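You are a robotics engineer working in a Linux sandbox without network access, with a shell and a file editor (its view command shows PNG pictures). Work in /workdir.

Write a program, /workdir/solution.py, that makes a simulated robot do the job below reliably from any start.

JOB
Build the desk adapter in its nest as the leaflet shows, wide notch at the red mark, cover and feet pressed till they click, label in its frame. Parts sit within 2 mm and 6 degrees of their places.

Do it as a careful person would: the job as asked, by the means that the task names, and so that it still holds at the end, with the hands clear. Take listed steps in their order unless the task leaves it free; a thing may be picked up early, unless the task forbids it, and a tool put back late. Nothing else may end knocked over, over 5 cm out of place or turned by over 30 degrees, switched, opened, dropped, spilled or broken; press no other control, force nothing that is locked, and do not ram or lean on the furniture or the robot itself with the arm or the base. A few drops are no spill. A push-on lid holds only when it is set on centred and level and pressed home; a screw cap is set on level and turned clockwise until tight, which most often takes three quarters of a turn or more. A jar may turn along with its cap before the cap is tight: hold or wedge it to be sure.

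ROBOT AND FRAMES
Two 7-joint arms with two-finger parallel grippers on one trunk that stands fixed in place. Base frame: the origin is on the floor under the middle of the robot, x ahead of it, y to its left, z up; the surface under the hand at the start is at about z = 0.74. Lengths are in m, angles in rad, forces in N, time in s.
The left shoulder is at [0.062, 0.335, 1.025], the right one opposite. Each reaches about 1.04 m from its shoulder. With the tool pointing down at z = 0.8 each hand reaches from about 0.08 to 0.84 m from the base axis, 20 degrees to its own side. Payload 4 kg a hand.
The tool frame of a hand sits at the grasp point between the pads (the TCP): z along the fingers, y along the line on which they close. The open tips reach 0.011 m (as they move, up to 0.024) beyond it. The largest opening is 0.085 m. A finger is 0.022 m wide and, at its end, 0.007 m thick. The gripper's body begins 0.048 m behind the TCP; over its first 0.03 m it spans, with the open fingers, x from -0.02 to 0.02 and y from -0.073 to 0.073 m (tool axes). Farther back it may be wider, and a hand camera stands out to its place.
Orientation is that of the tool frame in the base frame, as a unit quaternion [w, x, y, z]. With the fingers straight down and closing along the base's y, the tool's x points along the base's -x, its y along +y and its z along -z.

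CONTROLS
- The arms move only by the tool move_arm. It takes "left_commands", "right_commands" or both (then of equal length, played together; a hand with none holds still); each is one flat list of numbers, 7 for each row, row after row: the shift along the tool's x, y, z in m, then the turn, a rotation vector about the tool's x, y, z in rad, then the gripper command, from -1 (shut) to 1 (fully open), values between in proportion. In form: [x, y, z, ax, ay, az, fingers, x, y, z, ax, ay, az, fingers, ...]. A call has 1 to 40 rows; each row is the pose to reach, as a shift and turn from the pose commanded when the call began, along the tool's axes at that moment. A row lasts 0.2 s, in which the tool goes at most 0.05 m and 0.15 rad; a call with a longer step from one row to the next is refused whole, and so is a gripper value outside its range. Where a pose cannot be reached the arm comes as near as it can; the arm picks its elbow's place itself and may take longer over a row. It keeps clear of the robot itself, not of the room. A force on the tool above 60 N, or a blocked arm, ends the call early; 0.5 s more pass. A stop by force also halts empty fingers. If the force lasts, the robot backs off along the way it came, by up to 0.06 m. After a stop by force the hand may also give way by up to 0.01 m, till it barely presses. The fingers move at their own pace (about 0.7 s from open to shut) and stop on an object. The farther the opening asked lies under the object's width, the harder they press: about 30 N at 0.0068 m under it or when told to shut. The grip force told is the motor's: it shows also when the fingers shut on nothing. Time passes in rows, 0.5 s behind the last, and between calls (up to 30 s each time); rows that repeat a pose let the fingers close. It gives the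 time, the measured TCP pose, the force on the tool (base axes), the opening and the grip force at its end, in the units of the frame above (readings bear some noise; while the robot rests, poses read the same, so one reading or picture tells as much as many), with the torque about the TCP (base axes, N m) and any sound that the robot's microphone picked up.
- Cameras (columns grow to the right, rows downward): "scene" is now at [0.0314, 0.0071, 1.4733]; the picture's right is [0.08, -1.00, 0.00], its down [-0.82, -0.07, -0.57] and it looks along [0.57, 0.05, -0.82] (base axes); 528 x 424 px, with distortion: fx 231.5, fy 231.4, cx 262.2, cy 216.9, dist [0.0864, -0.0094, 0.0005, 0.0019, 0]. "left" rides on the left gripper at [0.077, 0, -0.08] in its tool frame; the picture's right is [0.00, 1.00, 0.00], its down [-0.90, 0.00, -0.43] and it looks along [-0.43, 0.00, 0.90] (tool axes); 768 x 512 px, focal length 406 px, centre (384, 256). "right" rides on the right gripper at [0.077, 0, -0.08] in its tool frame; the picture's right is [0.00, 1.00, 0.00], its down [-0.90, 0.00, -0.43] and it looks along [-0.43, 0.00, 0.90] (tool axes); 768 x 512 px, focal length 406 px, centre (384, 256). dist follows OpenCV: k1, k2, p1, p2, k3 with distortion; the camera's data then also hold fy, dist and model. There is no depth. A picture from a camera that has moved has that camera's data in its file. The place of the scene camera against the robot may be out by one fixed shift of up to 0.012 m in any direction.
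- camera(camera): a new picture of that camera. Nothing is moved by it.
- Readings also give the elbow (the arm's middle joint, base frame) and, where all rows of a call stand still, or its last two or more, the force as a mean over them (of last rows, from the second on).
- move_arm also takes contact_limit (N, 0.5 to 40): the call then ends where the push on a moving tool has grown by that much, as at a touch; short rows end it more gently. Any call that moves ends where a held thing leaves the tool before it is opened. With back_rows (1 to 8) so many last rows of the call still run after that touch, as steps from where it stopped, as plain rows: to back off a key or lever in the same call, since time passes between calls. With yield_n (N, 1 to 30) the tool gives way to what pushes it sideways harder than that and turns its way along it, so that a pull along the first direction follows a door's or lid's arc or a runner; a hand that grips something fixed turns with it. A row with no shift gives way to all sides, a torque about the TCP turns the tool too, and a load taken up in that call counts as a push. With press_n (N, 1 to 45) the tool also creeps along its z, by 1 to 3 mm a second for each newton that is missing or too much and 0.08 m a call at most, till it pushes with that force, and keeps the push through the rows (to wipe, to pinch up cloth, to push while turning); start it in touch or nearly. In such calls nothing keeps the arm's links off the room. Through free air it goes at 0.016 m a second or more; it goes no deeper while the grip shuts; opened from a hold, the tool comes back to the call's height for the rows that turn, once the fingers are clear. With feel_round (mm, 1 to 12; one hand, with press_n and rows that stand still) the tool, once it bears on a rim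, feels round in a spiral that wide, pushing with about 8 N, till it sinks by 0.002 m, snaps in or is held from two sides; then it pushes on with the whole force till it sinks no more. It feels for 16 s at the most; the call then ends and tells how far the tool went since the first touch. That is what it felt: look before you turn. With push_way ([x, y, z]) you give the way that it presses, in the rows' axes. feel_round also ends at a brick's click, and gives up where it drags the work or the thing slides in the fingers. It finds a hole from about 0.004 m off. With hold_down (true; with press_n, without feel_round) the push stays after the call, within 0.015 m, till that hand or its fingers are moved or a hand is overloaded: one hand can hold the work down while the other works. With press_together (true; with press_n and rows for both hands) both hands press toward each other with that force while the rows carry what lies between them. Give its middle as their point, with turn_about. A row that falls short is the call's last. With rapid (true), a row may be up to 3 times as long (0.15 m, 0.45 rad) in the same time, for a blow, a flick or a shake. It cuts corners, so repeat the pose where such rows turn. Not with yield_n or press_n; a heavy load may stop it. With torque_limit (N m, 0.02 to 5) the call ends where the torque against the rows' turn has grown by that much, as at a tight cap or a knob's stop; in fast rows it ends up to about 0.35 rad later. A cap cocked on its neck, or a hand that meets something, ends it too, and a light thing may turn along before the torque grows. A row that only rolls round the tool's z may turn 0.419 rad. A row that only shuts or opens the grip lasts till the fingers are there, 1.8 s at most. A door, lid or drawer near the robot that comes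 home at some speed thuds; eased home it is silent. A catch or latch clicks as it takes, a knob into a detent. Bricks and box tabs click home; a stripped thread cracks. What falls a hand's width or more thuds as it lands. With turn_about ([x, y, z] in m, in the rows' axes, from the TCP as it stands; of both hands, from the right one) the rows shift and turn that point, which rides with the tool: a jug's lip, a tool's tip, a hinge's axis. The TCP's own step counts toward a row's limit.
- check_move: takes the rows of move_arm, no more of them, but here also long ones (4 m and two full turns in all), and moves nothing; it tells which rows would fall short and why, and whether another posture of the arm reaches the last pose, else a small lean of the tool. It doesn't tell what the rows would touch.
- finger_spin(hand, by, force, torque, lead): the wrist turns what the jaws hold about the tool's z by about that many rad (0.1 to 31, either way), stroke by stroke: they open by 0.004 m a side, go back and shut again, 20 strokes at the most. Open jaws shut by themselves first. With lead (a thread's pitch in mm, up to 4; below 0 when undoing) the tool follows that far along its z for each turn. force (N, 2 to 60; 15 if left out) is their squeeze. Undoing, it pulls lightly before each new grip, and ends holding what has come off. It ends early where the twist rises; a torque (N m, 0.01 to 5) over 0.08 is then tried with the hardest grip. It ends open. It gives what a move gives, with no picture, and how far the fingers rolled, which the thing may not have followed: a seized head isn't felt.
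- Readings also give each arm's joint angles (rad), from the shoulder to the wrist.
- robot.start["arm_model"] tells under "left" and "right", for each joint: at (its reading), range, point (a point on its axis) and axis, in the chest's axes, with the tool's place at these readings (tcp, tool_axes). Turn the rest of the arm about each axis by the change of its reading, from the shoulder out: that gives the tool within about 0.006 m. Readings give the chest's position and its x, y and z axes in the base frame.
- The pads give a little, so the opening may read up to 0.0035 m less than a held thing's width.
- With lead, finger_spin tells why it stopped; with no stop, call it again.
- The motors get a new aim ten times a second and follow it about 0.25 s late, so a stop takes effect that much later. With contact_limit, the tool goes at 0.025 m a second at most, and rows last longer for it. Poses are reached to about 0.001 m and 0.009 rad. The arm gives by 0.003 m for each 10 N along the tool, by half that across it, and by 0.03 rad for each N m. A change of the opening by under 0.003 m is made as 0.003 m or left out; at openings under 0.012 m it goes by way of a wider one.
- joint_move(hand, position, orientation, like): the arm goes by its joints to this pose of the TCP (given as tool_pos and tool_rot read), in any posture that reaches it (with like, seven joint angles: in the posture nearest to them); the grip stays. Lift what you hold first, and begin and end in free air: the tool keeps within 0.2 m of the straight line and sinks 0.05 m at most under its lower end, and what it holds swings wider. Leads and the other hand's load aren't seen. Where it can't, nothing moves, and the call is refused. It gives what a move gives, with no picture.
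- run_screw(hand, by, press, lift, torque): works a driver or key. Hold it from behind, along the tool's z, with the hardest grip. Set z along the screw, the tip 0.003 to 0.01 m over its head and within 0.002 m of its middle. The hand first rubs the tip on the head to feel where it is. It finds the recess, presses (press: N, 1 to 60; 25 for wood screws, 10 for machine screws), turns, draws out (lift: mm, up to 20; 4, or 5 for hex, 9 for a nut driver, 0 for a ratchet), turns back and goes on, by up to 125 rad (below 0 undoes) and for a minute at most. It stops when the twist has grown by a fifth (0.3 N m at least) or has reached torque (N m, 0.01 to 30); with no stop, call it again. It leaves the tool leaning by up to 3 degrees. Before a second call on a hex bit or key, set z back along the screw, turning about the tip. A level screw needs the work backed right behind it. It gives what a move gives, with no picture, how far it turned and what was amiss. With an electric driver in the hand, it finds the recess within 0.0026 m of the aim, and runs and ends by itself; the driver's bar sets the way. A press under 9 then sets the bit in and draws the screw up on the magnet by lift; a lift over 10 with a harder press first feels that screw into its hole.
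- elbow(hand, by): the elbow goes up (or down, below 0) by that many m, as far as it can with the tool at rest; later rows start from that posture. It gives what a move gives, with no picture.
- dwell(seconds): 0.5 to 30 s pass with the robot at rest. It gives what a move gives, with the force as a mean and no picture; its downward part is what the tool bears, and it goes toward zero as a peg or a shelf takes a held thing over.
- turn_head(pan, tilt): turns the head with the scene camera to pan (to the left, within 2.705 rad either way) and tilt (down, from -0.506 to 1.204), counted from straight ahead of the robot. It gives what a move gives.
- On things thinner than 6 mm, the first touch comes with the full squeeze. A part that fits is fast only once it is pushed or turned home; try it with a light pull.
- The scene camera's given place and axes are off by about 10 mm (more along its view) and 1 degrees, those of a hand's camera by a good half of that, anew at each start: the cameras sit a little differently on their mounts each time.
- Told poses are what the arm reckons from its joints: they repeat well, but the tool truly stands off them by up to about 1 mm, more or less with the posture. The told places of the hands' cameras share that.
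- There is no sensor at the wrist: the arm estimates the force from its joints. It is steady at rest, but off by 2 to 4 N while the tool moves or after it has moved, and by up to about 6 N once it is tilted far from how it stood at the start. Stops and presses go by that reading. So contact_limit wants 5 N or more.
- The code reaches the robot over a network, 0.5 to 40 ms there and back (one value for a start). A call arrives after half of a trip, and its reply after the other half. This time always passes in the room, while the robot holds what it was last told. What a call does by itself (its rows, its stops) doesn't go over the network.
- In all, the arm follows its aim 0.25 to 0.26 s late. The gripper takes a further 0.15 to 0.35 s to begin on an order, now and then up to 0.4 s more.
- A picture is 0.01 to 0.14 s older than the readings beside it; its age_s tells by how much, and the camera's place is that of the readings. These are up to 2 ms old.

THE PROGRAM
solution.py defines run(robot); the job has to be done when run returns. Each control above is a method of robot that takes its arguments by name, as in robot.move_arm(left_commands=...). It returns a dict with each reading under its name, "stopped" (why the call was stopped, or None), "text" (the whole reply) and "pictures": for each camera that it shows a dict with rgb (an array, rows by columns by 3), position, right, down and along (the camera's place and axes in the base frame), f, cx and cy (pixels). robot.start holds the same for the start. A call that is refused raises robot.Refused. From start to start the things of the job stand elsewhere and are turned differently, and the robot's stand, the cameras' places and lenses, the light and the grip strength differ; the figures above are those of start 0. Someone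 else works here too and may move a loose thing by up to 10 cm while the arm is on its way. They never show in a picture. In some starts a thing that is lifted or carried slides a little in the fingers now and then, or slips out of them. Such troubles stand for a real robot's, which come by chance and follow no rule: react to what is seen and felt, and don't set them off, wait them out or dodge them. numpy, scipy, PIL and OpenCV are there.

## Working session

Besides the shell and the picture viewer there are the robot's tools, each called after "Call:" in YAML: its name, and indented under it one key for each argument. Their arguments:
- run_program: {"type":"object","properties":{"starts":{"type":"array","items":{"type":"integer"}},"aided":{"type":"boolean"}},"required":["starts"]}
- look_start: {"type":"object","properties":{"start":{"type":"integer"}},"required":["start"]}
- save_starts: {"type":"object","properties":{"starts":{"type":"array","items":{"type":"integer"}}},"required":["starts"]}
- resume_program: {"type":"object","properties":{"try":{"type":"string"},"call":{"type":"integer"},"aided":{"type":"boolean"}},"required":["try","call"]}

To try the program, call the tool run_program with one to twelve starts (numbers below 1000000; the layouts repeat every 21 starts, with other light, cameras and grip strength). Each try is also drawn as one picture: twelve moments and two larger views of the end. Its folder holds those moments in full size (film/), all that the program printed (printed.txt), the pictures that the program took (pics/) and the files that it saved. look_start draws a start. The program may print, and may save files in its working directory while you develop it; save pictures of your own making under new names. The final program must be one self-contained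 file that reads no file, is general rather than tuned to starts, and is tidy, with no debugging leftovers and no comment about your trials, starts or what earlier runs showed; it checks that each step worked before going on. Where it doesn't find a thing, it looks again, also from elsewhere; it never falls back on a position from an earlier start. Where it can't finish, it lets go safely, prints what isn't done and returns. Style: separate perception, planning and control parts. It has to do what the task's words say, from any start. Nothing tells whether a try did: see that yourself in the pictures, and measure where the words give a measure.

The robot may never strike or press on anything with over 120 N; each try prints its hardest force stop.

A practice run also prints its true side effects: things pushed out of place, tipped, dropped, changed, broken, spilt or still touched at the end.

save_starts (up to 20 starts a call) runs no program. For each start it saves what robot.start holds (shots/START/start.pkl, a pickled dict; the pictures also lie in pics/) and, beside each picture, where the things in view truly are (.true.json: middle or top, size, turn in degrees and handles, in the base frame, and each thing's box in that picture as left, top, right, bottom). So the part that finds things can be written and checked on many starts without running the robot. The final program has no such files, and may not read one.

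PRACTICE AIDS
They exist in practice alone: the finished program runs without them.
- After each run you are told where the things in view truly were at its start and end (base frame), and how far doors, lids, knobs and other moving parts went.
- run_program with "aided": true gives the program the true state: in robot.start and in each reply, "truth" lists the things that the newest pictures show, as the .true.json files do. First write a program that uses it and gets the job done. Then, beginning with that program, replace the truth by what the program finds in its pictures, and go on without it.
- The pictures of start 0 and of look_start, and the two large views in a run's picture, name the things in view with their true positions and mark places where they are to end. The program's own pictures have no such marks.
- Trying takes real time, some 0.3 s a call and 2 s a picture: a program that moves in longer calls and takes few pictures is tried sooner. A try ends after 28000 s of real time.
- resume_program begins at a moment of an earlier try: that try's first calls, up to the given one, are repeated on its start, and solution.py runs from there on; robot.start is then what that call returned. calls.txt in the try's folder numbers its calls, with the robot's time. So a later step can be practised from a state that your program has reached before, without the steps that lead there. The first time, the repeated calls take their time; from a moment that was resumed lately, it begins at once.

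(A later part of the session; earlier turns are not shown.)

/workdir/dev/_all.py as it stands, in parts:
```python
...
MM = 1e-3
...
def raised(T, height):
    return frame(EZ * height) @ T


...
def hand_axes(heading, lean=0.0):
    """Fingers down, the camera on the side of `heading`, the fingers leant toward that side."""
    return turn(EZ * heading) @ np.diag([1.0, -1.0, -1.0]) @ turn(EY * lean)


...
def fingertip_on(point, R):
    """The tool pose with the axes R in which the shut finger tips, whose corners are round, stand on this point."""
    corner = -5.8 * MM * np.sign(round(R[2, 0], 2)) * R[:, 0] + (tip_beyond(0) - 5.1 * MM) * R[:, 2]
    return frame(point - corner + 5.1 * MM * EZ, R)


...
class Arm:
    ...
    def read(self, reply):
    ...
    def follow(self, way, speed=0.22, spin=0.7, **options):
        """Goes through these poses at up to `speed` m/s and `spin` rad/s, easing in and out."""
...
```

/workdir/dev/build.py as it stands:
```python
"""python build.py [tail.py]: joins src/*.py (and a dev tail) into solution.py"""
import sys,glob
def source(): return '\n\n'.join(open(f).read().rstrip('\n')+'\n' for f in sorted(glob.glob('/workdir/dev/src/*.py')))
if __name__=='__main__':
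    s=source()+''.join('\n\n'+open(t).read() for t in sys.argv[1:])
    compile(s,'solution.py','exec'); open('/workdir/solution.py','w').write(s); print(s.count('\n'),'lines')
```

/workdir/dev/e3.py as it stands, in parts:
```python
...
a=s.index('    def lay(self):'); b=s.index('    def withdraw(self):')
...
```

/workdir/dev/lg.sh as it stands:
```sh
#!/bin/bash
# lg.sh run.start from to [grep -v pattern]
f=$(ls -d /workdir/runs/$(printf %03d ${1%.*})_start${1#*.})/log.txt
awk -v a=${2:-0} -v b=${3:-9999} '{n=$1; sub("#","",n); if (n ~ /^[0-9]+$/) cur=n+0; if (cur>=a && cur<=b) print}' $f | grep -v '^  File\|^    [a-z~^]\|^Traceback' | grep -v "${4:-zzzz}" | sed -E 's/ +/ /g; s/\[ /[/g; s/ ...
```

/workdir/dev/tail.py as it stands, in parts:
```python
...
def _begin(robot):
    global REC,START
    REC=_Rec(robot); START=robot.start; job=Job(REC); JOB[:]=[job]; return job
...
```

```bash
cd /workdir/dev; cat > st3.py <<'E'
import re,glob,sys,numpy as np,collections
kind=sys.argv[1]; C=collections.Counter(); rows=[]
for d in sorted(glob.glob('/workdir/runs/0*_start*')):
    n=int(d.split('/')[-1][:3])
    if n<int(sys.argv[2]): continue
    try: L=open(d+'/log.txt').read()
    except: continue
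    for blk in L.split('=== ')[1:]:
        if kind not in blk.split('\n')[0]: continue
        for part in blk.split(' plan ')[1:]:
            if 'set_in' not in part: continue
            lean=re.search(r'lean (\S+)',part).group(1); ev=''
            for l in part.split('\n'):
                if ' miss ' in l:
                    v=np.array(re.search(r'miss \[(.*?)\]',l).group(1).split(),float); ev+=' (%.1f,%.1f|%.1f)'%tuple(v[:3]) if v[2]<7 or 'probe' in ev[-9:] or ev[-1:] in 'pP' and ev else ''
                elif 'SLID' in l: v=np.array(re.search(r'\[(.*?)\]',l).group(1).split(),float); ev+=' S%.1f'%v[2] if abs(v[2])>.7 else ''
                elif ' probe ' in l and 'pick' in part[:part.index(l)] and 'set_in' not in part[:part.index(l)]: ev+=' p' if 'True' in l else ' P'
                elif 'heard' in l and ('snap' in l or 'click' in l): ev+=' CLICK'
                elif 'feel_round' in l: ev+=' feel'
                elif 'set_in' in l: ev+=' IN' if 'set_in True' in l else ' FAIL'
                elif 'PRESS' in l: ev+=' press'
            key=' '.join(w for w in ev.split() if w[0] not in '(S'); C[key]+=1; rows.append((key,d.split('/')[-1],lean,ev))
print(C.most_common(12))
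common=[k for k,_ in C.most_common(int(sys.argv[3]))]
for k,d,lean,ev in rows:
    if k not in common: print(d,lean,ev[:170])
E
python st3.py foot 31 1 | head -70
```

```text
[('p CLICK IN', 56), ('p IN CLICK press', 17), ('P CLICK IN', 12), ('P IN CLICK press', 4), ('p FAIL', 4), ('P FAIL', 3), ('P P CLICK IN', 1)]
031_start42 -0/0  P (-0.2,0.5|1.0) CLICK IN
031_start58 22/-20  P (-0.3,0.5|4.3) (0.0,-0.2|6.7) P (-0.2,1.3|3.6) CLICK IN
031_start88 0/-0  P (0.1,0.7|1.4) CLICK IN
031_start88 0/-0  P (0.2,-0.7|2.5) S-3.3 (0.6,-0.5|1.9) (0.6,-0.4|1.9) FAIL
033_start109 22/-20  p (-0.2,1.1|1.5) (-0.1,1.0|1.1) IN CLICK press
033_start45 22/22  p (-0.1,0.4|0.6) S-0.8 (0.1,0.7|-0.2) IN CLICK press
033_start45 8/8  p (-0.2,0.4|0.5) S-1.3 (0.1,1.2|0.6) IN CLICK press
033_start45 -0/-0  p (0.4,0.7|0.7) S-1.9 (0.5,0.3|0.6) IN CLICK press
033_start45 22/-20  P (0.3,1.6|1.9) (0.6,1.5|1.1) IN CLICK press
033_start62 22/-20  P (0.1,1.1|1.6) CLICK IN
033_start73 8/8  p (-0.2,0.8|1.3) S-2.1 (-0.4,0.8|0.7) IN CLICK press
033_start73 -0/0  P (0.2,0.1|1.0) (0.1,-1.2|-0.7) IN CLICK press
033_start73 0/0  p (-0.0,0.5|0.5) S-2.1 (0.6,0.8|0.2) IN CLICK press
033_start73 22/-20  P (0.1,1.1|1.6) (0.7,0.8|0.6) IN CLICK press
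033_start74 22/-20  P (0.5,1.2|0.9) CLICK IN
035_start82 22/22  p (-0.2,0.2|0.9) (-0.4,0.3|0.2) IN CLICK press
035_start82 0/0  p (0.1,0.4|0.4) S-2.6 (0.1,1.0|0.4) IN CLICK press
035_start92 8/8  p (-0.4,0.3|1.0) S-0.9 (-0.3,-0.7|-0.6) IN CLICK press
035_start92 22/-20  P (-0.2,0.6|1.3) CLICK IN
035_start96 -0/-0  p (-0.1,0.7|1.4) S-2.9 (0.0,1.2|1.0) IN CLICK press
035_start96 -22/20  P (-0.1,0.3|2.1) CLICK IN
035_start98 0/0  P (0.1,0.6|0.8) CLICK IN
035_start98 30/30  P (0.7,-0.1|0.9) (1.1,0.3|0.5) IN CLICK press
035_start98 -0/0  P (0.1,0.4|0.8) CLICK IN
036_start117 22/22  p (-0.1,0.5|1.4) (-0.0,0.5|1.2) (-0.0,0.5|1.2) FAIL
036_start117 -0/0  p (-0.2,0.2|0.2) S-1.5 (0.1,0.8|-0.0) IN CLICK press
036_start119 0/0  P (-0.3,1.5|3.2) CLICK IN
036_start119 0/-0  P (0.5,1.1|2.9) CLICK IN
036_start119 22/-20  P (0.8,-0.7|3.8) (0.9,-0.5|3.9) FAIL
036_start119 0/0  P (0.1,1.2|2.0) CLICK IN
036_start119 -0/0  P (-0.0,1.4|2.7) CLICK IN
036_start125 8/8  p (0.1,-0.0|0.4) S-1.3 (0.5,-0.1|-0.4) IN CLICK press
036_start125 -0/0  p (0.2,0.4|0.5) S-3.3 (0.4,0.9|1.5) (0.4,0.9|1.6) FAIL
036_start125 0/-0  p (0.2,0.3|0.5) S-4.0 (0.2,1.1|1.3) (0.2,1.1|1.4) FAIL
036_start125 0/-0  p (0.0,0.5|0.5) S-3.6 (0.2,0.9|1.8) (0.2,0.9|1.9) FAIL
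036_start125 -0/-0  p (0.1,0.2|0.6) S-2.2 (0.3,0.8|0.3) IN CLICK press
036_start125 -0/-0  p (0.5,0.7|0.5) S-2.5 (0.5,0.9|0.8) IN CLICK press
036_start125 22/-20  P (-0.6,0.6|2.4) (-1.2,0.8|1.5) (-1.4,1.2|1.9) FAIL
036_start125 0/-0  p (0.0,0.6|0.4) S-3.6 (0.3,1.0|0.8) IN CLICK press
036_start138 22/22  S0.7 p (0.1,-0.2|-0.2) (-0.6,-0.1|-1.4) IN CLICK press
036_start138 -0/0  p (0.3,0.3|0.3) S-1.1 (0.5,0.7|0.3) IN CLICK press
```

```bash
cd /workdir/dev; python st3.py cover 31 1 | head -30;  python st3.py channel 33 1 | head -40; for k in shell board block inlet pad can; do echo $k; python st3.py $k 33 9 | head -3; done
```

```text
[('p CLICK IN', 9), ('P CLICK IN', 6), ('P P feel CLICK IN', 4), ('P P CLICK IN', 3), ('P p CLICK IN', 2), ('P P feel feel FAIL', 2), ('P feel feel FAIL', 1)]
031_start42 0/-0  P (-0.0,-0.3|2.6) CLICK IN
031_start58 -0/-0  P (-0.2,0.4|9.3) P (-0.1,0.6|9.4) feel (0.2,-2.4|2.5) CLICK (-0.1,-1.6|0.1) IN
031_start88 -0/-0  P (0.3,-0.6|4.4) CLICK (0.6,-0.5|0.1) IN
033_start60 -0/-0  P (0.2,-0.2|4.4) CLICK (0.4,-0.7|-0.0) IN
033_start62 0/0  P (0.6,1.0|4.5) p (0.4,-0.1|1.2) CLICK IN
033_start74 -0/-0  P (0.0,-0.4|2.6) CLICK (-0.4,-0.4|0.4) IN
033_start75 0/-0  P (-0.1,-0.0|9.1) P (0.4,0.4|1.2) CLICK IN
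035_start81 -0/0  P (-0.3,0.7|9.2) P (-0.0,0.5|9.0) feel (0.2,-1.3|0.9) CLICK IN
035_start82 10/-0  S5.4 P (-0.2,-0.1|4.3) CLICK (-0.0,-0.6|-0.0) IN
035_start98 -0/-0  P (-0.2,0.0|7.7) feel (-0.4,0.5|4.2) feel (-0.6,-1.4|4.1) (-0.9,-1.4|4.2) FAIL
035_start98 0/-0  P (0.1,-0.5|5.7) CLICK (0.8,-1.8|-0.0) IN
036_start118 0/-0  P (0.2,-0.0|8.1) P (-0.0,0.4|9.0) feel (-0.7,-0.5|3.8) feel (-0.6,-0.5|3.0) (-0.7,-0.5|3.2) FAIL
036_start118 0/-0  P (0.4,0.1|9.0) P (0.6,0.3|9.1) feel (-1.2,-0.4|2.8) CLICK (-1.0,-0.4|-0.1) IN
036_start119 -0/-0  P (0.1,0.3|8.9) P (-0.1,0.5|1.1) CLICK IN
036_start125 0/-0  P (0.2,0.5|9.4) P (0.5,1.1|9.4) feel (-1.8,3.1|4.3) feel (-1.2,3.9|3.9) (-1.7,3.4|4.0) FAIL
036_start125 0/0  P (0.9,0.6|9.3) P (-0.1,0.5|9.3) feel (-0.9,-1.9|2.9) CLICK (0.4,-1.9|-0.2) IN
036_start130 0/-0  P (0.3,-0.4|7.0) P (0.3,0.1|4.1) CLICK (-0.2,-0.6|0.0) IN
036_start138 -0/-0  P (0.8,-0.1|8.3) p (0.2,1.0|1.1) CLICK IN
[('p IN', 10), ('P FAIL', 6), ('P p IN', 4), ('p feel IN', 2), ('P P IN', 1), ('p p IN', 1), ('P P feel IN', 1), ('P P feel feel FAIL', 1), ('P P feel feel IN', 1), ('P p feel IN', 1)]
033_start60 8/8  P (0.5,0.9|2.6) (-0.1,0.1|2.7) FAIL
033_start60 0/0  P (0.2,1.2|3.4) (0.4,0.8|6.6) p (-0.5,-0.1|-0.2) IN
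033_start73 0/0  p (-0.2,0.7|2.3) feel (-0.3,-0.6|-1.5) IN
033_start74 0/0  P (0.3,0.4|14.3) P (0.1,0.3|1.9) IN
033_start74 3/-0  P (0.6,1.0|3.7) (0.1,0.4|6.4) p (-0.3,-0.0|-0.2) IN
035_start82 8/8  P (-0.6,1.4|2.7) (-0.3,1.6|3.2) FAIL S4.0
035_start82 -0/0  P (0.6,1.1|2.8) (0.4,0.9|2.8) FAIL
035_start82 -0/0  P (0.4,0.8|2.5) (-0.3,0.7|3.0) FAIL
035_start82 0/0  P (0.6,1.2|2.9) (0.1,0.5|2.8) FAIL
035_start93 -0/0  p (-0.6,0.8|2.6) (-0.3,0.7|2.4) (-0.1,-0.6|4.8) p (0.2,-0.1|0.1) IN
035_start96 0/-0  P (0.8,0.5|14.6) P (-0.1,-0.0|14.0) feel S-1.9 (-0.4,-1.1|-0.2) IN
035_start98 38/38  P (0.6,0.5|14.4) p (-0.0,0.4|-0.2) IN
036_start117 -8/-8  P (-0.4,-0.5|2.8) (-0.0,-0.7|6.0) (-0.0,-0.6|6.0) p (0.0,-0.4|-0.3) IN
036_start118 8/8  P (-0.1,1.1|3.8) (0.0,-0.5|5.7) P (-0.3,1.5|3.6) feel (-0.1,2.2|1.8) feel (0.1,2.4|1.8) (0.4,1.1|1.9) FAIL
036_start118 -0/0  P (0.5,1.4|3.5) (0.6,1.5|3.6) FAIL
036_start125 -5/-8  P (-1.1,1.4|14.9) P (-0.8,-0.1|14.9) feel S-0.8 (-0.1,0.2|1.7) feel S-1.2 (-0.3,-1.1|0.1) IN
036_start130 0/0  P (-0.5,-0.2|14.4) p (0.1,0.9|2.3) feel S-1.6 (0.2,-0.9|-0.1) IN
036_start138 -8/-8  p (0.6,1.2|2.5) feel (0.3,-1.0|-0.5) IN
shell
[('p IN', 19)]
board
[('p IN', 15), ('P p IN', 3), ('P P feel IN', 1)]
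block
[('p IN', 17), ('P p IN', 1), ('P IN', 1)]
inlet
[('p IN', 18), ('FAIL', 1), ('P IN', 1)]
pad
[('P IN', 12), ('p IN', 5), ('P P IN', 1), ('p p IN', 1)]
can
[('p IN', 19), ('FAIL', 1)]
```

```bash
cd /workdir/dev; W=200 ./lg.sh 36.118 48 96 | grep -v "close\|plan\|held\|pick" | head -32; grep -h "contact_limit" ../runs/036_start118/log.txt | sed -n 3,4p
```

```text
 50 104 SLID m0.7 [-0.1 0.0 -0.2 0.0 -0.0 0.0] marks 66
 50 104 miss [1.0 -0.1 29.4 0.2 -0.0 0.1] lag [0.6 -0.0 -0.2] k0.2 base [-0.2 0.3 0.1]
 52 106 miss [0.3 0.3 22.2 -0.1 0.0 0.2] lag [0.0 0.1 -0.3] k1.0 base [-0.2 0.3 0.1]
 #53 {'contact_limit': 7}  touch
 53 109 probe False F [-2.3 -3.1 0.7] end [0.9 0.2 6.1]
 54 109 miss [-0.0 1.1 3.8 0.1 0.2 -0.3] lag [-0.2 0.0 -0.2] k0.7 base [-0.5 0.6 0.0]
 56 110 miss [0.0 -0.5 5.7 0.0 0.2 -0.2] lag [1.4 0.1 0.8] k0.7 base [-0.5 0.7 0.0]
 58 111 miss [0.0 0.1 7.4 -0.4 0.2 0.2] lag [0.9 0.4 0.4] k0.8 base [-0.5 0.7 0.1]
 #59 {'contact_limit': 7}  touch
 59 113 probe False F [0. -2. -0.8] end [-0.2 0.1 4.9]
 60 113 miss [-0.3 1.5 3.5 0.2 -0.1 -0.0] lag [-0.3 -0.1 0.0] k0.7 base [-0.6 0.6 0.1]
 #61 {'press_n': 13, 'feel_round': 2}   [-0.0002, -0.0013, -0.0017]
 62 131 SLID m0.7 [0.1 0.0 -0.3 0.1 1.7 -0.0] marks 65
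 62 131 miss [-0.1 2.1 1.7 3.0 -0.0 -0.5] lag [-0.1 -0.3 0.0] k0.2 base [0.3 0.7 0.1]
 #63 {'press_n': 13, 'feel_round': 2}   [-0.0004, -0.0001, 0.0]
 64 148 miss [0.1 2.4 1.7 2.8 -0.0 0.7] lag [0.4 0.1 -0.1] k0.9 base [0.2 -0.2 0.3]
 66 149 miss [0.3 1.1 1.9 2.5 0.1 0.4] lag [1.5 0.7 2.6] k0.9 base [0.4 -0.4 0.2]
 68 152 set_in False click False
 68 152 ASIDE
 70 157 SLID m0.7 [-0.2 0.0 0.0 -0.2 0.8 -0.0] marks 66
 #72 {'contact_limit': 5}  touch
 72 161 probe False F [-0.7 -2.7 0.8] end [0.0 -2.1 4.2]
 81 176 probe True F [2.1 -0.5 0.4] end [-0.5 -0.9 0.3]
 86 182 miss [0.3 -1.2 32.4 0.0 -0.0 0.2] lag [0.8 1.4 -1.1] k0.8 base [0.5 -0.5 0.1]
 88 184 miss [-0.0 0.2 22.3 0.1 -0.0 -0.2] lag [0.5 1.3 -1.6] k0.9 base [0.4 -0.4 0.0]
 89 187 probe False F [-0.9 1.1 7.1] end [0.5 -1.9 6.7]
 90 187 miss [0.4 1.3 3.5 0.6 -0.1 -0.1] lag [0.5 -0.2 -0.1] k0.7 base [0.5 -0.1 0.0]
 92 188 miss [0.5 1.5 3.6 0.5 -0.2 -0.1] lag [0.1 -0.0 2.8] k0.7 base [0.5 -0.1 -0.0]
 94 192 set_in False click False
 94 192 ASIDE
      #72 {'contact_limit': 5} stopped in row 4 (right hand): the force on the tool changed by as much as was asked; the commanded pose now lies on the row's line, as far along as the tool got
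      #133 {'contact_limit': 5} stopped in row 4 (right hand): the force on the tool changed by as much as was asked; the commanded pose now lies on the row's line, as far along as the tool got
```

```bash
cd /workdir/dev; cat > x_cmd.py <<'E'
def run(robot):
    job=_begin(robot); h=job.hands; a=h.arms['right']; T=fingertip_on(np.array([0.45,-0.3,0.74]),hand_axes(0))
    a.opening=0.0; a.follow([raised(T,0.03)]); z0=T[2,3]
    def raw(dz,n=6,**o):
        r=REC.move_arm(right_commands=[v for k in range(n) for v in (0,0,-dz*(k+1)/n,0,0,0,-1)],**o); a.read(r); return r
    def cmd(name):
        z,f=a.pose[2,3],a.force[2]; raw(0.03); raw(0,2); print(name,'pose %.1f F %.1f cmd %.1f'%((z-z0)*1e3,f,(a.pose[2,3]-0.03-z0)*1e3))
        a.aim=a.pose; a.follow([raised(T,0.01)],speed=0.05); a.aim=a.pose; a.follow([raised(T,0.01)],speed=0.05)
    cmd('free')
    raw(-0.02,10,contact_limit=7); cmd('stop')
    for d in (4,8,12): raw(-0.01-d*MM,10); cmd('plain%d'%d)
    raw(-0.018,10,contact_limit=40); cmd('limit40/8')
    for f in (13,25):
        raw(-0.012,10); raw(0,8,press_n=f); cmd('press%d'%f)
    raw(-0.012,10); raw(0,2,press_n=13,feel_round=2); cmd('feel')
    raw(-0.012,10); raw(0,8,press_n=12,hold_down=True); cmd('hold')
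E
python build.py tail.py x_cmd.py
```

```text
2554 lines
```

Call:
run_program:
  starts: [0]
  aided: true

```text
start 0: the program ran to its end; ended at 88 s after 54 calls; force stops 0; side effects: none; picture: runs/046_start0/film.png
truly, at the start (base frame, m): lower shell middle [0.424, -0.122, 0.749], turned 119.0 degrees; shield channel middle [0.697, -0.167, 0.752], turned -123.0 degrees; finished circuit board middle [0.403, -0.001, 0.75], turned 62.0 degrees; grey inlet middle [0.737, 0.03, 0.752], turned 7.0 degrees; orange output block middle [0.737, -0.069, 0.752], turned 153.0 degrees; blue thermal pad middle [0.706, 0.192, 0.759], turned -88.0 degrees; copper shield can middle [0.538, -0.197, 0.752], turned 22.0 degrees; rating label middle [0.529, 0.361, 0.816], turned -88.0 degrees; desk adapter cover middle [0.416, 0.137, 0.75], turned 26.0 degrees; rubber foot middle [0.584, 0.256, 0.746], turned -26.0 degrees; rubber foot middle [0.602, -0.015, 0.746], turned 26.0 degrees; rubber foot middle [0.503, 0.225, 0.746], turned -3.0 degrees; rubber foot middle [0.721, 0.37, 0.746], turned -37.0 degrees; label feeder middle [0.584, 0.362, 0.777], turned -88.0 degrees; brown capacitor middle [0.596, 0.521, 0.764], turned -90.0 degrees; mains inlet middle [0.532, 0.508, 0.758], turned -90.0 degrees
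truly, at the end (base frame, m): lower shell middle [0.424, -0.122, 0.749], turned 119.0 degrees; shield channel middle [0.697, -0.167, 0.752], turned -123.0 degrees; finished circuit board middle [0.403, -0.001, 0.75], turned 62.0 degrees; grey inlet middle [0.737, 0.03, 0.752], turned 7.0 degrees; orange output block middle [0.737, -0.069, 0.752], turned 153.0 degrees; blue thermal pad middle [0.706, 0.192, 0.759], turned -88.0 degrees; copper shield can middle [0.538, -0.197, 0.752], turned 22.0 degrees; rating label middle [0.529, 0.361, 0.816], turned -88.0 degrees; desk adapter cover middle [0.416, 0.137, 0.75], turned 26.0 degrees; rubber foot middle [0.584, 0.256, 0.746], turned -26.0 degrees; rubber foot middle [0.503, 0.225, 0.746], turned -3.0 degrees; rubber foot middle [0.721, 0.37, 0.746], turned -37.0 degrees; label feeder middle [0.584, 0.362, 0.777], turned -88.0 degrees; brown capacitor middle [0.596, 0.521, 0.764], turned -90.0 degrees; mains inlet middle [0.532, 0.508, 0.758], turned -90.0 degrees; yellow transformer middle [0.662, 0.515, 0.762], turned -90.0 degrees
 out of reach, approached as far as the arm can: row 2 (row 2: joint 6, 7 at its end (1 is at the shoulder); short by 0.009 m and 0.087 rad)
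plain12 pose 194.0 F 0.5 cmd 193.8
      #24 {} right hand out of reach, approached as far as the arm can: row 1 (row 1: joint 6, 7 at its end (1 is at the shoulder); short by 0.003 m and 0.035 rad)
      #25 {} right hand out of reach, approached as far as the arm can: row 2 (row 2: joint 6, 7 at its end (1 is at the shoulder); short by 0.009 m and 0.07 rad)
limit40/8 pose 202.1 F -0.2 cmd 201.2
      #29 {} right hand out of reach, approached as far as the arm can: row 1 (row 1: joint 6, 7 at its end (1 is at the shoulder); short by 0.004 m and 0.035 rad)
      #30 {} right hand out of reach, approached as far as the arm can: row 2 (row 2: joint 6, 7 at its end (1 is at the shoulder); short by 0.009 m and 0.07 rad)
press13 pose 192.9 F 3.0 cmd 192.9
      #35 {} right hand out of reach, approached as far as the arm can: row 2 (row 2: joint 6, 7 at its end (1 is at the shoulder); short by 0.009 m and 0.07 rad)
      #36 {} right hand out of reach, approached as far as the arm can: row 2 (row 2: joint 6, 7 at its end (1 is at the shoulder); short by 0.009 m and 0.07 rad)
press25 pose 158.0 F -0.2 cmd 158.4
      #41 {} right hand out of reach, approached as far as the arm can: row 2 (row 2: joint 6, 7 at its end (1 is at the shoulder); short by 0.008 m and 0.07 rad)
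      #42 {} right hand out of reach, approached as far as the arm can: row 1 (row 1: joint 6, 7 at its end (1 is at the shoulder); short by 0.003 m and 0.035 rad)
feel pose 90.9 F -0.4 cmd 91.4
      #47 {} right hand out of reach, approached as far as the arm can: row 2 (row 2: joint 6, 7 at its end (1 is at the shoulder); short by 0.01 m and 0.122 rad)
      #48 {} right hand out of reach, approached as far as the arm can: row 1 (row 1: joint 6, 7 at its end (1 is at the shoulder); short by 0.004 m and 0.052 rad)
      #50 {'press_n': 12, 'hold_down': True} right hand out of reach, approached as far as the arm can: row 7 (row 7: joint 6, 7 at its end (1 is at the shoulder); short by 0.0 m and 0.0 rad)
hold pose 72.8 F 0.4 cmd 72.8
      #53 {} right hand out of reach, approached as far as the arm can: row 1 (row 1: joint 6, 7 at its end (1 is at the shoulder); short by 0.004 m and 0.052 rad)
      #54 {} right hand out of reach, approached as far as the arm can: row 1 (row 1: joint 6, 7 at its end (1 is at the shoulder); short by 0.004 m and 0.052 rad)
```

```bash
cd /workdir/dev; sed -i 's/a.opening=0.0; a.follow(\[raised(T,0.03)\]);/h.go(a,raised(T,0.03),0.0);/' x_cmd.py; python build.py tail.py x_cmd.py
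```

```text
2554 lines
```

Call:
run_program:
  starts: [0]
  aided: true

```text
start 0: the program ran to its end; ended at 106 s after 57 calls; force stops 0; side effects: none; picture: runs/047_start0/film.png
truly, at the start (base frame, m): lower shell middle [0.424, -0.122, 0.749], turned 119.0 degrees; shield channel middle [0.697, -0.167, 0.752], turned -123.0 degrees; finished circuit board middle [0.403, -0.001, 0.75], turned 62.0 degrees; grey inlet middle [0.737, 0.03, 0.752], turned 7.0 degrees; orange output block middle [0.737, -0.069, 0.752], turned 153.0 degrees; blue thermal pad middle [0.706, 0.192, 0.759], turned -88.0 degrees; copper shield can middle [0.538, -0.197, 0.752], turned 22.0 degrees; rating label middle [0.529, 0.361, 0.816], turned -88.0 degrees; desk adapter cover middle [0.416, 0.137, 0.75], turned 26.0 degrees; rubber foot middle [0.584, 0.256, 0.746], turned -26.0 degrees; rubber foot middle [0.602, -0.015, 0.746], turned 26.0 degrees; rubber foot middle [0.503, 0.225, 0.746], turned -3.0 degrees; rubber foot middle [0.721, 0.37, 0.746], turned -37.0 degrees; label feeder middle [0.584, 0.362, 0.777], turned -88.0 degrees; brown capacitor middle [0.596, 0.521, 0.764], turned -90.0 degrees; mains inlet middle [0.532, 0.508, 0.758], turned -90.0 degrees
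truly, at the end (base frame, m): lower shell middle [0.424, -0.122, 0.749], turned 119.0 degrees; shield channel middle [0.697, -0.167, 0.752], turned -123.0 degrees; finished circuit board middle [0.403, -0.001, 0.75], turned 62.0 degrees; grey inlet middle [0.737, 0.03, 0.752], turned 7.0 degrees; orange output block middle [0.737, -0.069, 0.752], turned 153.0 degrees; blue thermal pad middle [0.706, 0.192, 0.759], turned -88.0 degrees; copper shield can middle [0.538, -0.197, 0.752], turned 22.0 degrees; rating label middle [0.529, 0.361, 0.816], turned -88.0 degrees; desk adapter cover middle [0.416, 0.137, 0.75], turned 26.0 degrees; rubber foot middle [0.584, 0.256, 0.746], turned -26.0 degrees; rubber foot middle [0.503, 0.225, 0.746], turned -3.0 degrees; rubber foot middle [0.721, 0.37, 0.746], turned -37.0 degrees; mains inlet middle [0.532, 0.508, 0.758], turned -90.0 degrees; green capacitor middle [0.532, 0.553, 0.76], turned -90.0 degrees; label feeder middle [0.584, 0.362, 0.777], turned -88.0 degrees; blue film capacitor middle [0.532, 0.598, 0.757], turned -90.0 degrees
free pose 29.5 F 1.5 cmd 29.8
      #9 {'contact_limit': 7} stopped in row 8 (right hand): the force on the tool changed by as much as was asked; the commanded pose now lies on the row's line, as far along as the tool got
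stop pose 0.3 F 1.6 cmd 0.2
plain4 pose 0.4 F 8.7 cmd -4.2
plain8 pose 0.3 F 20.1 cmd -8.4
plain12 pose 0.3 F 28.9 cmd -11.9
limit40/8 pose 0.3 F 19.1 cmd -8.3
press13 pose 0.4 F 12.2 cmd -5.4
press25 pose 0.1 F 26.0 cmd -11.2
      #47 {'press_n': 13, 'feel_round': 2} the right tool went since the first touch: [0.0004, -0.0011, 0.0]
feel pose 0.2 F 8.2 cmd -3.1
hold pose 0.1 F 13.1 cmd -4.3
```

```bash
cd /workdir/dev; wc -l src/*; cat src/60_arm.py
```

```text
   112 src/00_geometry.py
   122 src/10_shape.py
   220 src/11_models.py
    84 src/12_kinds.py
    39 src/13_room.py
   204 src/20_vision.py
   167 src/21_find.py
   174 src/22_bench.py
   193 src/23_close.py
    73 src/40_linkage.py
   351 src/41_grips.py
   137 src/60_arm.py
   219 src/61_hands.py
   132 src/62_label.py
   230 src/80_job.py
  2457 total
# ========================================================================================= Control


class Slipped(Exception):
    """The held thing has left the fingers."""

    def __init__(self, arm, thing):
        super().__init__(f'the {thing.kind.name} slipped out of the fingers')
        self.arm, self.thing = arm, thing


class Arm:
    """One arm: the pose last commanded (`aim`), its readings, what it holds (`load`), and its moves."""

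    def __init__(self, robot, side):
        self.robot, self.side = robot, side
        self.linkage = Linkage(robot.start, side)
        self.offset, self.opening, self.mount = np.zeros(3), WIDEST, MOUNT
        self.load, self.clicked, self.way_out = None, False, EZ
        self.read(robot.start)
        self.first_picture = self.picture(robot.start)
        self.aim = self.pose

    def calibrate(self, pictures):
        """Finds the camera's true place on the hand from the fingers in these pictures, and corrects them."""
        steps = [step_between(MOUNT, mount) for mount in map(camera_mount, pictures) if mount is not None]
        if steps:
            self.mount = stepped(MOUNT, np.median(steps, 0))
        for picture in pictures:
            picture.pose = picture.tool @ self.mount
        return bool(steps)

    def read(self, reply):
        w, x, y, z = reply[self.side + '_tool_rot']
        point = np.array(reply[self.side + '_tool_pos']) + self.offset
        self.stands_at(frame(point, Rotation.from_quat([x, y, z, w]).as_matrix()))
        self.width, self.force = reply[self.side + '_width'], np.array(reply[self.side + '_wrist_force'])
        self.joints, self.elbow = reply[self.side + '_joint angles'], np.array(reply[self.side + '_elbow'])
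        self.roll = (self.joints[4] + self.joints[6]) * self.linkage.sense
        self.stopped = reply['stopped']
        self.clicked |= bool(re.search('heard:.*(snap|click)', reply['text']))

    def picture(self, reply=None):
        """A picture from this hand. The camera's data also tell the tool's pose more finely than the readings."""
        data = (reply or self.robot.camera(camera=self.side))['pictures'][self.side]
        u, _, vt = np.linalg.svd(np.stack([data['right'], data['down'], data['along']], 1))
        tool = frame(data['position'], u @ vt) @ inv(MOUNT)
        self.offset = self.offset + tool[:3, 3] - self.pose[:3, 3]
        self.stands_at(tool)
        return Picture(data, tool, self.mount, self.width)

    def stands_at(self, pose):
        self.pose = pose
        if self.load:
            self.load.thing.T = pose @ self.load.pose

    @property
    def tangled(self):
        """Whether the elbow has sunk or the wrist has turned over, so that the arm can't reach what it should."""
        return self.elbow[2] < self.linkage.elbow(self.pose)[2] - 0.08 or abs(self.joints[4]) > 1.9

    def holds(self, width):
        """Whether the opening is that of a thing of this width, given that the pads give a little."""
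        return abs(self.width - width + 1.5 * MM) < 3.5 * MM

    def send(self, poses, **options):
        """One call of move_arm. Returns whether the arm came to the last pose."""
        order = float(np.clip(2 * self.opening / WIDEST - 1, -1, 1))
        rows = [float(value) for T in poses for value in (*step_between(self.aim, T), order)]
        self.read(self.robot.move_arm(**{self.side + '_commands': rows}, **options))
        distance, angle = gap_between(self.pose, poses[-1])
        there = not self.stopped and distance < 4 * MM and angle < 0.04
        self.aim = poses[-1] if there and 'press_n' not in options else self.pose
        if self.load and ('left the tool' in (self.stopped or '') or not self.holds(self.load.width)):
            lost, self.load = self.load.thing, None
            raise Slipped(self, lost)
        return there

    def follow(self, way, speed=0.22, spin=0.7, **options):
        """Goes through these poses at up to `speed` m/s and `spin` rad/s, easing in and out."""
        way = [self.aim, *way]
        effort = [max(d / (0.2 * speed), a / (0.2 * spin), 1e-6) for d, a in map(gap_between, way, way[1:])]
        marks = np.r_[0, np.cumsum(effort)]
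        count = int(np.ceil(marks[-1])) + 1
        while True:
            paces = np.minimum(np.minimum(np.arange(1, count + 1), np.arange(count, 0, -1) - 0.6) / 2.5, 1.0)
            if paces.sum() >= marks[-1]:
                break
            count += 1
        places = np.interp(np.cumsum(paces) * marks[-1] / paces.sum(), marks, np.arange(len(way)))
        rows = [blend(way[k], way[k + 1], s - k) for s in places for k in [min(int(s), len(way) - 2)]]
        while rows:
            many = next((k for k, T in enumerate(rows[:40]) if gap_between(self.aim, T)[1] > 2.9), 40)
            if not self.send(rows[:many], **options):
                return False
            rows = rows[many:]
        return True

    def unfold(self, T):
        """Goes to T by the joints, ending with the elbow up. Only for free air."""
        x, y, z, w = Rotation.from_matrix(T[:3, :3]).as_quat().tolist()
        try:
            self.read(self.robot.joint_move(hand=self.side, position=T[:3, 3].tolist(), orientation=[w, x, y, z],
                                            like=self.linkage.angles(T)))
        except self.robot.Refused:
            return False
        self.aim = self.pose
        return not self.stopped

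    def probe(self, way, limit=6.0, speed=0.015):
        """Goes slowly through these poses, stopping at a touch. Returns whether it got to the last untouched."""
        rows = []
        for A, B in zip([self.aim, *way], way):
            distance, angle = gap_between(A, B)
            count = int(np.clip(np.ceil(max(distance / (0.2 * speed), angle / 0.03)), 1, 40 // len(way)))
            rows += [blend(A, B, (k + 1) / count) for k in range(count)]
        return self.send(rows, contact_limit=limit)

    @property
    def lag(self):
        """How far the tool stands off the pose commanded, as a step in its own axes."""
        return step_between(self.pose, self.aim)

    def grip(self, opening):
        self.opening = opening
        self.send([self.aim])

    def rest(self, rows=2):
        self.send([self.aim] * rows)

    def push(self, force, **options):
        """Pushes straight down with this force for a moment."""
        self.send([self.aim] * 8, press_n=force, push_way=(-self.aim[2, :3]).tolist(), **options)

    def feel_in(self, wide, force):
        """Feels round, `wide` mm at most, for the way down, and pushes on with this force."""
        self.send([self.aim] * 2, press_n=force, feel_round=wide, push_way=(-self.aim[2, :3]).tolist())
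```

```bash
cd /workdir/dev; cat src/61_hands.py
```

```text
SQUEEZE = 7 * MM  # how far under a thing's width the jaws are told to close


class Hands:
    """Both arms at work: one moves while the other waits aside."""

    def __init__(self, robot, bench):
        self.arms = {side: Arm(robot, side) for side in ('left', 'right')}
        self.bench, self.planner = bench, Planner(bench, {side: arm.linkage for side, arm in self.arms.items()})
        self.last = self.arms['left']

    def travel(self, arm, T):
        """Goes to T over all that is known to stand in the way, and higher if it meets something else."""
        arm.way_out = EZ
        for attempt in range(3):
            if arm.tangled and (attempt or not arm.load):
                clear = arm.linkage.within(raised(arm.aim, max(0, self.bench.level + 0.24 - arm.aim[2, 3])))
                arm.follow([clear], speed=0.12)
                arm.unfold(self.planner.rest_pose(arm.side))
            if arm.follow(self.planner.way(arm, T, arm.load)):
                return True
            self.rise(arm, 0.03)
        return False

    def park(self, arm):
        T = self.planner.rest_pose(arm.side)
        if gap_between(arm.aim, T)[0] > 0.02:
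            self.travel(arm, T)

    def go(self, arm, T, opening=None):
        for other in self.arms.values():
            if other is not arm:
                self.park(other)
        self.last, arm.opening = arm, arm.opening if opening is None else opening
        return self.travel(arm, T)

    def look(self, point, eyes):
        """A picture of the point from one of these eye points, by the hand that is nearer; None if none gets there."""
        arms = sorted(self.arms.values(), key=lambda arm: norm(arm.linkage.shoulder - point) - 0.08 * (arm is self.last))
        arm, T = self.planner.view(point, eyes, arms)
        if arm is None:
            return None
        self.go(arm, T, WIDEST)
        return arm.picture()

    def rise(self, arm, height=HOVER, speed=0.08):
        arm.follow([arm.linkage.within(frame(height * arm.way_out) @ arm.aim)], speed=speed)

    def let_go(self, arm):
        arm.load = None
        arm.grip(min(WIDEST, arm.width + 6 * MM))
        self.rise(arm)

    def come_down(self, arm, T, over, sink=0.0):
        """Goes down to T, or up to `sink` lower, feeling its way from this height over it. Returns whether it got there."""
        arm.follow([frame(over * arm.way_out) @ T], speed=0.08)
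        if not arm.probe([raised(stepped(T, arm.lag), -sink)], 7, 0.015 if sink else 0.025):
            return arm.pose[2, 3] < T[2, 3] + 1.5 * MM
        if gap_between(arm.pose, T)[0] > MM and not sink:
            arm.follow([stepped(T, arm.lag)])
        return True

    def reach_for(self, arm, move):
        """Comes down round the thing, after a last look at it. Returns whether it is between the open fingers."""
        thing, bench, way = move.thing, self.bench, way_out(move.take, move.slanted)
        self.go(arm, arm.linkage.within(frame(HOVER * way) @ move.take), move.opening)
        arm.way_out, picture = way, arm.picture()
        bench.update([picture])
        seen = judge(picture, thing.kind, move.start, 5 * MM, 0.1 if thing.kind.alike else 0, bench.screens(thing))
        if seen.score > LEAST_SCORE - 0.1 and gap_between(seen.T, move.start)[0] < 6 * MM:
            thing.T = move.start = seen.T
        elif bench.hidden(thing, picture.eye) < 0.5:
            return False
        if thing not in bench.things or self.planner.room(move.take, move.opening, thing, slanted=move.slanted) < -MM:
            return False
        tips = balls_at(move.take, hand_balls(round(move.width, 3)))[:, 2].min()
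        shallow = thing.top - tips < 4 * MM or thing.kind is FOOT and tilt_of(thing.T) > 2
        sink = tips - thing.bottom + 2.5 * MM if shallow else 0.0  # there the tips have to go right down
        if not self.come_down(arm, move.take, max(0.01, thing.top + 0.03 - move.take[2, 3]), sink):
            self.rise(arm)
            return False
        return True

    def pick_up(self, move):
        """Grips the thing and lifts it. Returns whether it has it."""
        arm = self.arms[move.side]
        if not self.reach_for(arm, move):
            return False
        arm.grip(0.0 if move.rough else move.width - SQUEEZE)
        width = max(arm.width + 1.5 * MM, 7 * MM) if move.rough else move.width
        if not arm.holds(width):
            self.let_go(arm)
            return False
        picture = arm.picture()
        arm.load = Load(move.thing, width, frame(step_between(arm.pose, move.take)[:3] * [1, 0, 1]) @ inv(move.grip))
        if not move.rough:
            arm.load.first_sight(picture, self.bench.screens(move.thing))
        self.rise(arm, HOVER if move.slanted else 0.015, 0.05)
        return True

    def rake(self, rake):
        arm = self.arms[rake.side]
        self.go(arm, arm.linkage.within(raised(rake.begin, HOVER)), rake.opening)
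        if self.come_down(arm, rake.begin, 0.03):
            arm.probe([rake.end], 10, 0.025)
            pulled = (arm.pose - rake.begin)[:3, 3] * [1, 1, 0]
            arm.follow([frame(-unit(pulled) * 6 * MM) @ arm.aim], speed=0.05)
            rake.thing.T = frame(pulled - unit(pulled) * 8 * MM) @ rake.thing.T
        self.rise(arm)

    def sight_load(self, arm):
        picture = arm.picture()
        arm.load.sight(picture, self.bench.screens(arm.load.thing))
        return picture

    def lay_down(self, arm, goal):
        """Sets the held thing down on the bench."""
        self.go(arm, raised(goal @ inv(arm.load.pose), 0.03))
        self.sight_load(arm)
        thing, T = arm.load.thing, goal @ inv(arm.load.pose)
        arm.follow([raised(T, 8 * MM)], speed=0.05)
        arm.probe([raised(stepped(T, arm.lag), -2 * MM)], 5)
        self.let_go(arm)
        thing.T = raised(thing.T, self.bench.level - thing.bottom)

    def put_aside(self, arm):
        """Gets rid of the held thing: on a bare spot of the bench if it can, else gently where it is."""
        goal = self.planner.put_aside(arm.side, arm.load)
        if goal is not None:
            self.lay_down(arm, goal)
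        else:
            arm.probe([raised(arm.aim, -0.12)], 5, 0.025)
            self.let_go(arm)

    def sight_both(self, arm, step):
        """Sees the held thing and the nest in one picture. Returns the thing's place."""
        sight_work(self.bench, self.sight_load(arm))
        return self.bench.place_for(step, near=arm.load.thing.T)

    def line_up(self, arm, step, height):
        """Steers the held thing by sight to this height over its place. Returns the tool's aim for the place itself.

        Returns None if the hand doesn't get there, or the thing has slid so far that the fingers would find no room.
        """
        lags = []
        for first in (True, False):
            T = self.sight_both(arm, step) @ inv(arm.load.pose)
            lags.append(arm.lag)
            aim = stepped(T, np.mean(lags, 0))
            if not self.planner.can_reach(arm.side, raised(T, step.spare), arm.load.width, arm.load.thing) or \
                    first and not arm.follow([raised(aim, height)], speed=0.03):
                return None
        return aim

    def still_over(self, arm, step, spare):
        """How far the held thing stands over its place, 0 once that is under `spare` or it has clicked;
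        whether it has gone in with one end; and how far it stands aside."""
        place = self.sight_both(arm, step)
        height, off = proud(step.kind.shape, arm.load.thing.T, place), (arm.load.thing.T - place)[:3, 3]
        return 0.0 if arm.clicked or height < spare else height, height > off[2] + 1.5 * MM, norm(off[:2])

    def lower_in(self, arm, step):
        """Lowers the held thing and pushes it home. Where it catches, lifts it a little to aim anew, or feels round.

        Returns whether it is down.
        """
        wall = self.bench.the(step.base).T[:3, :3] @ step.wall
        course = [(step.entry + 2 * MM, -wall), (step.entry - MM, -wall), (step.entry / 2, wall), (-2 * MM, 0 * wall)]
        height, spare = step.entry + 4 * MM, step.snap + step.spare
        for attempt in range(6):
            aim = self.line_up(arm, step, height + 3 * MM)
            if aim is None:
                return False
            arm.probe([frame(shift + EZ * z) @ aim for z, shift in course if z < height], 7, 0.01)
            height, leans, aside = self.still_over(arm, step, spare)
            if not step.guided and aside > (0.8 + 0.15 * attempt) * MM:
                height = max(height, spare / 2)
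            for _ in range(2):
                if height and step.guided and (attempt or leans):
                    arm.feel_in(2, 13)
                    height = self.still_over(arm, step, spare)[0]
            if step.press and not height and not arm.clicked:
                arm.push(step.press)
                height = 0.0 if arm.clicked else self.still_over(arm, step, 1.2 * MM)[0]
                spare = min(spare, height - 0.5 * MM)
            if not height:
                return True
            self.rise(arm, 3 * MM, 0.03)
        return False

    def set_in(self, arm, step, goal):
        """Sets the held thing in its place and lets go. Returns False, still holding it, if it won't go down."""
        arm.clicked = False
        if not self.go(arm, raised(goal @ inv(arm.load.pose), step.entry + 0.015)) or not self.lower_in(arm, step):
            self.rise(arm, step.entry + 0.01, 0.03)
            return False
        self.let_go(arm)
        return True

    def press(self, point, force):
        """Presses down on a point with shut finger tips. Returns whether something clicked."""
        side, T = self.planner.pressing(point)
        arm = self.arms[side]
        arm.clicked = False
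        self.go(arm, raised(T, 0.025), 0.0)
        arm.follow([raised(T, 7 * MM)], speed=0.08)
        arm.probe([raised(stepped(T, arm.lag), -6 * MM)], 6, 0.01)
        arm.push(force)
        self.rise(arm)
        return arm.clicked

    def stand_clear(self):
        """Sets down whatever is still held, and takes both hands away from the work."""
        for arm in sorted(self.arms.values(), key=lambda arm: arm is not self.last):
            with suppress(Slipped, arm.robot.Refused):
                if arm.load and arm.load.thing.kind is not LABEL:
                    self.put_aside(arm)
            with suppress(Slipped, arm.robot.Refused):
                self.park(arm)
```

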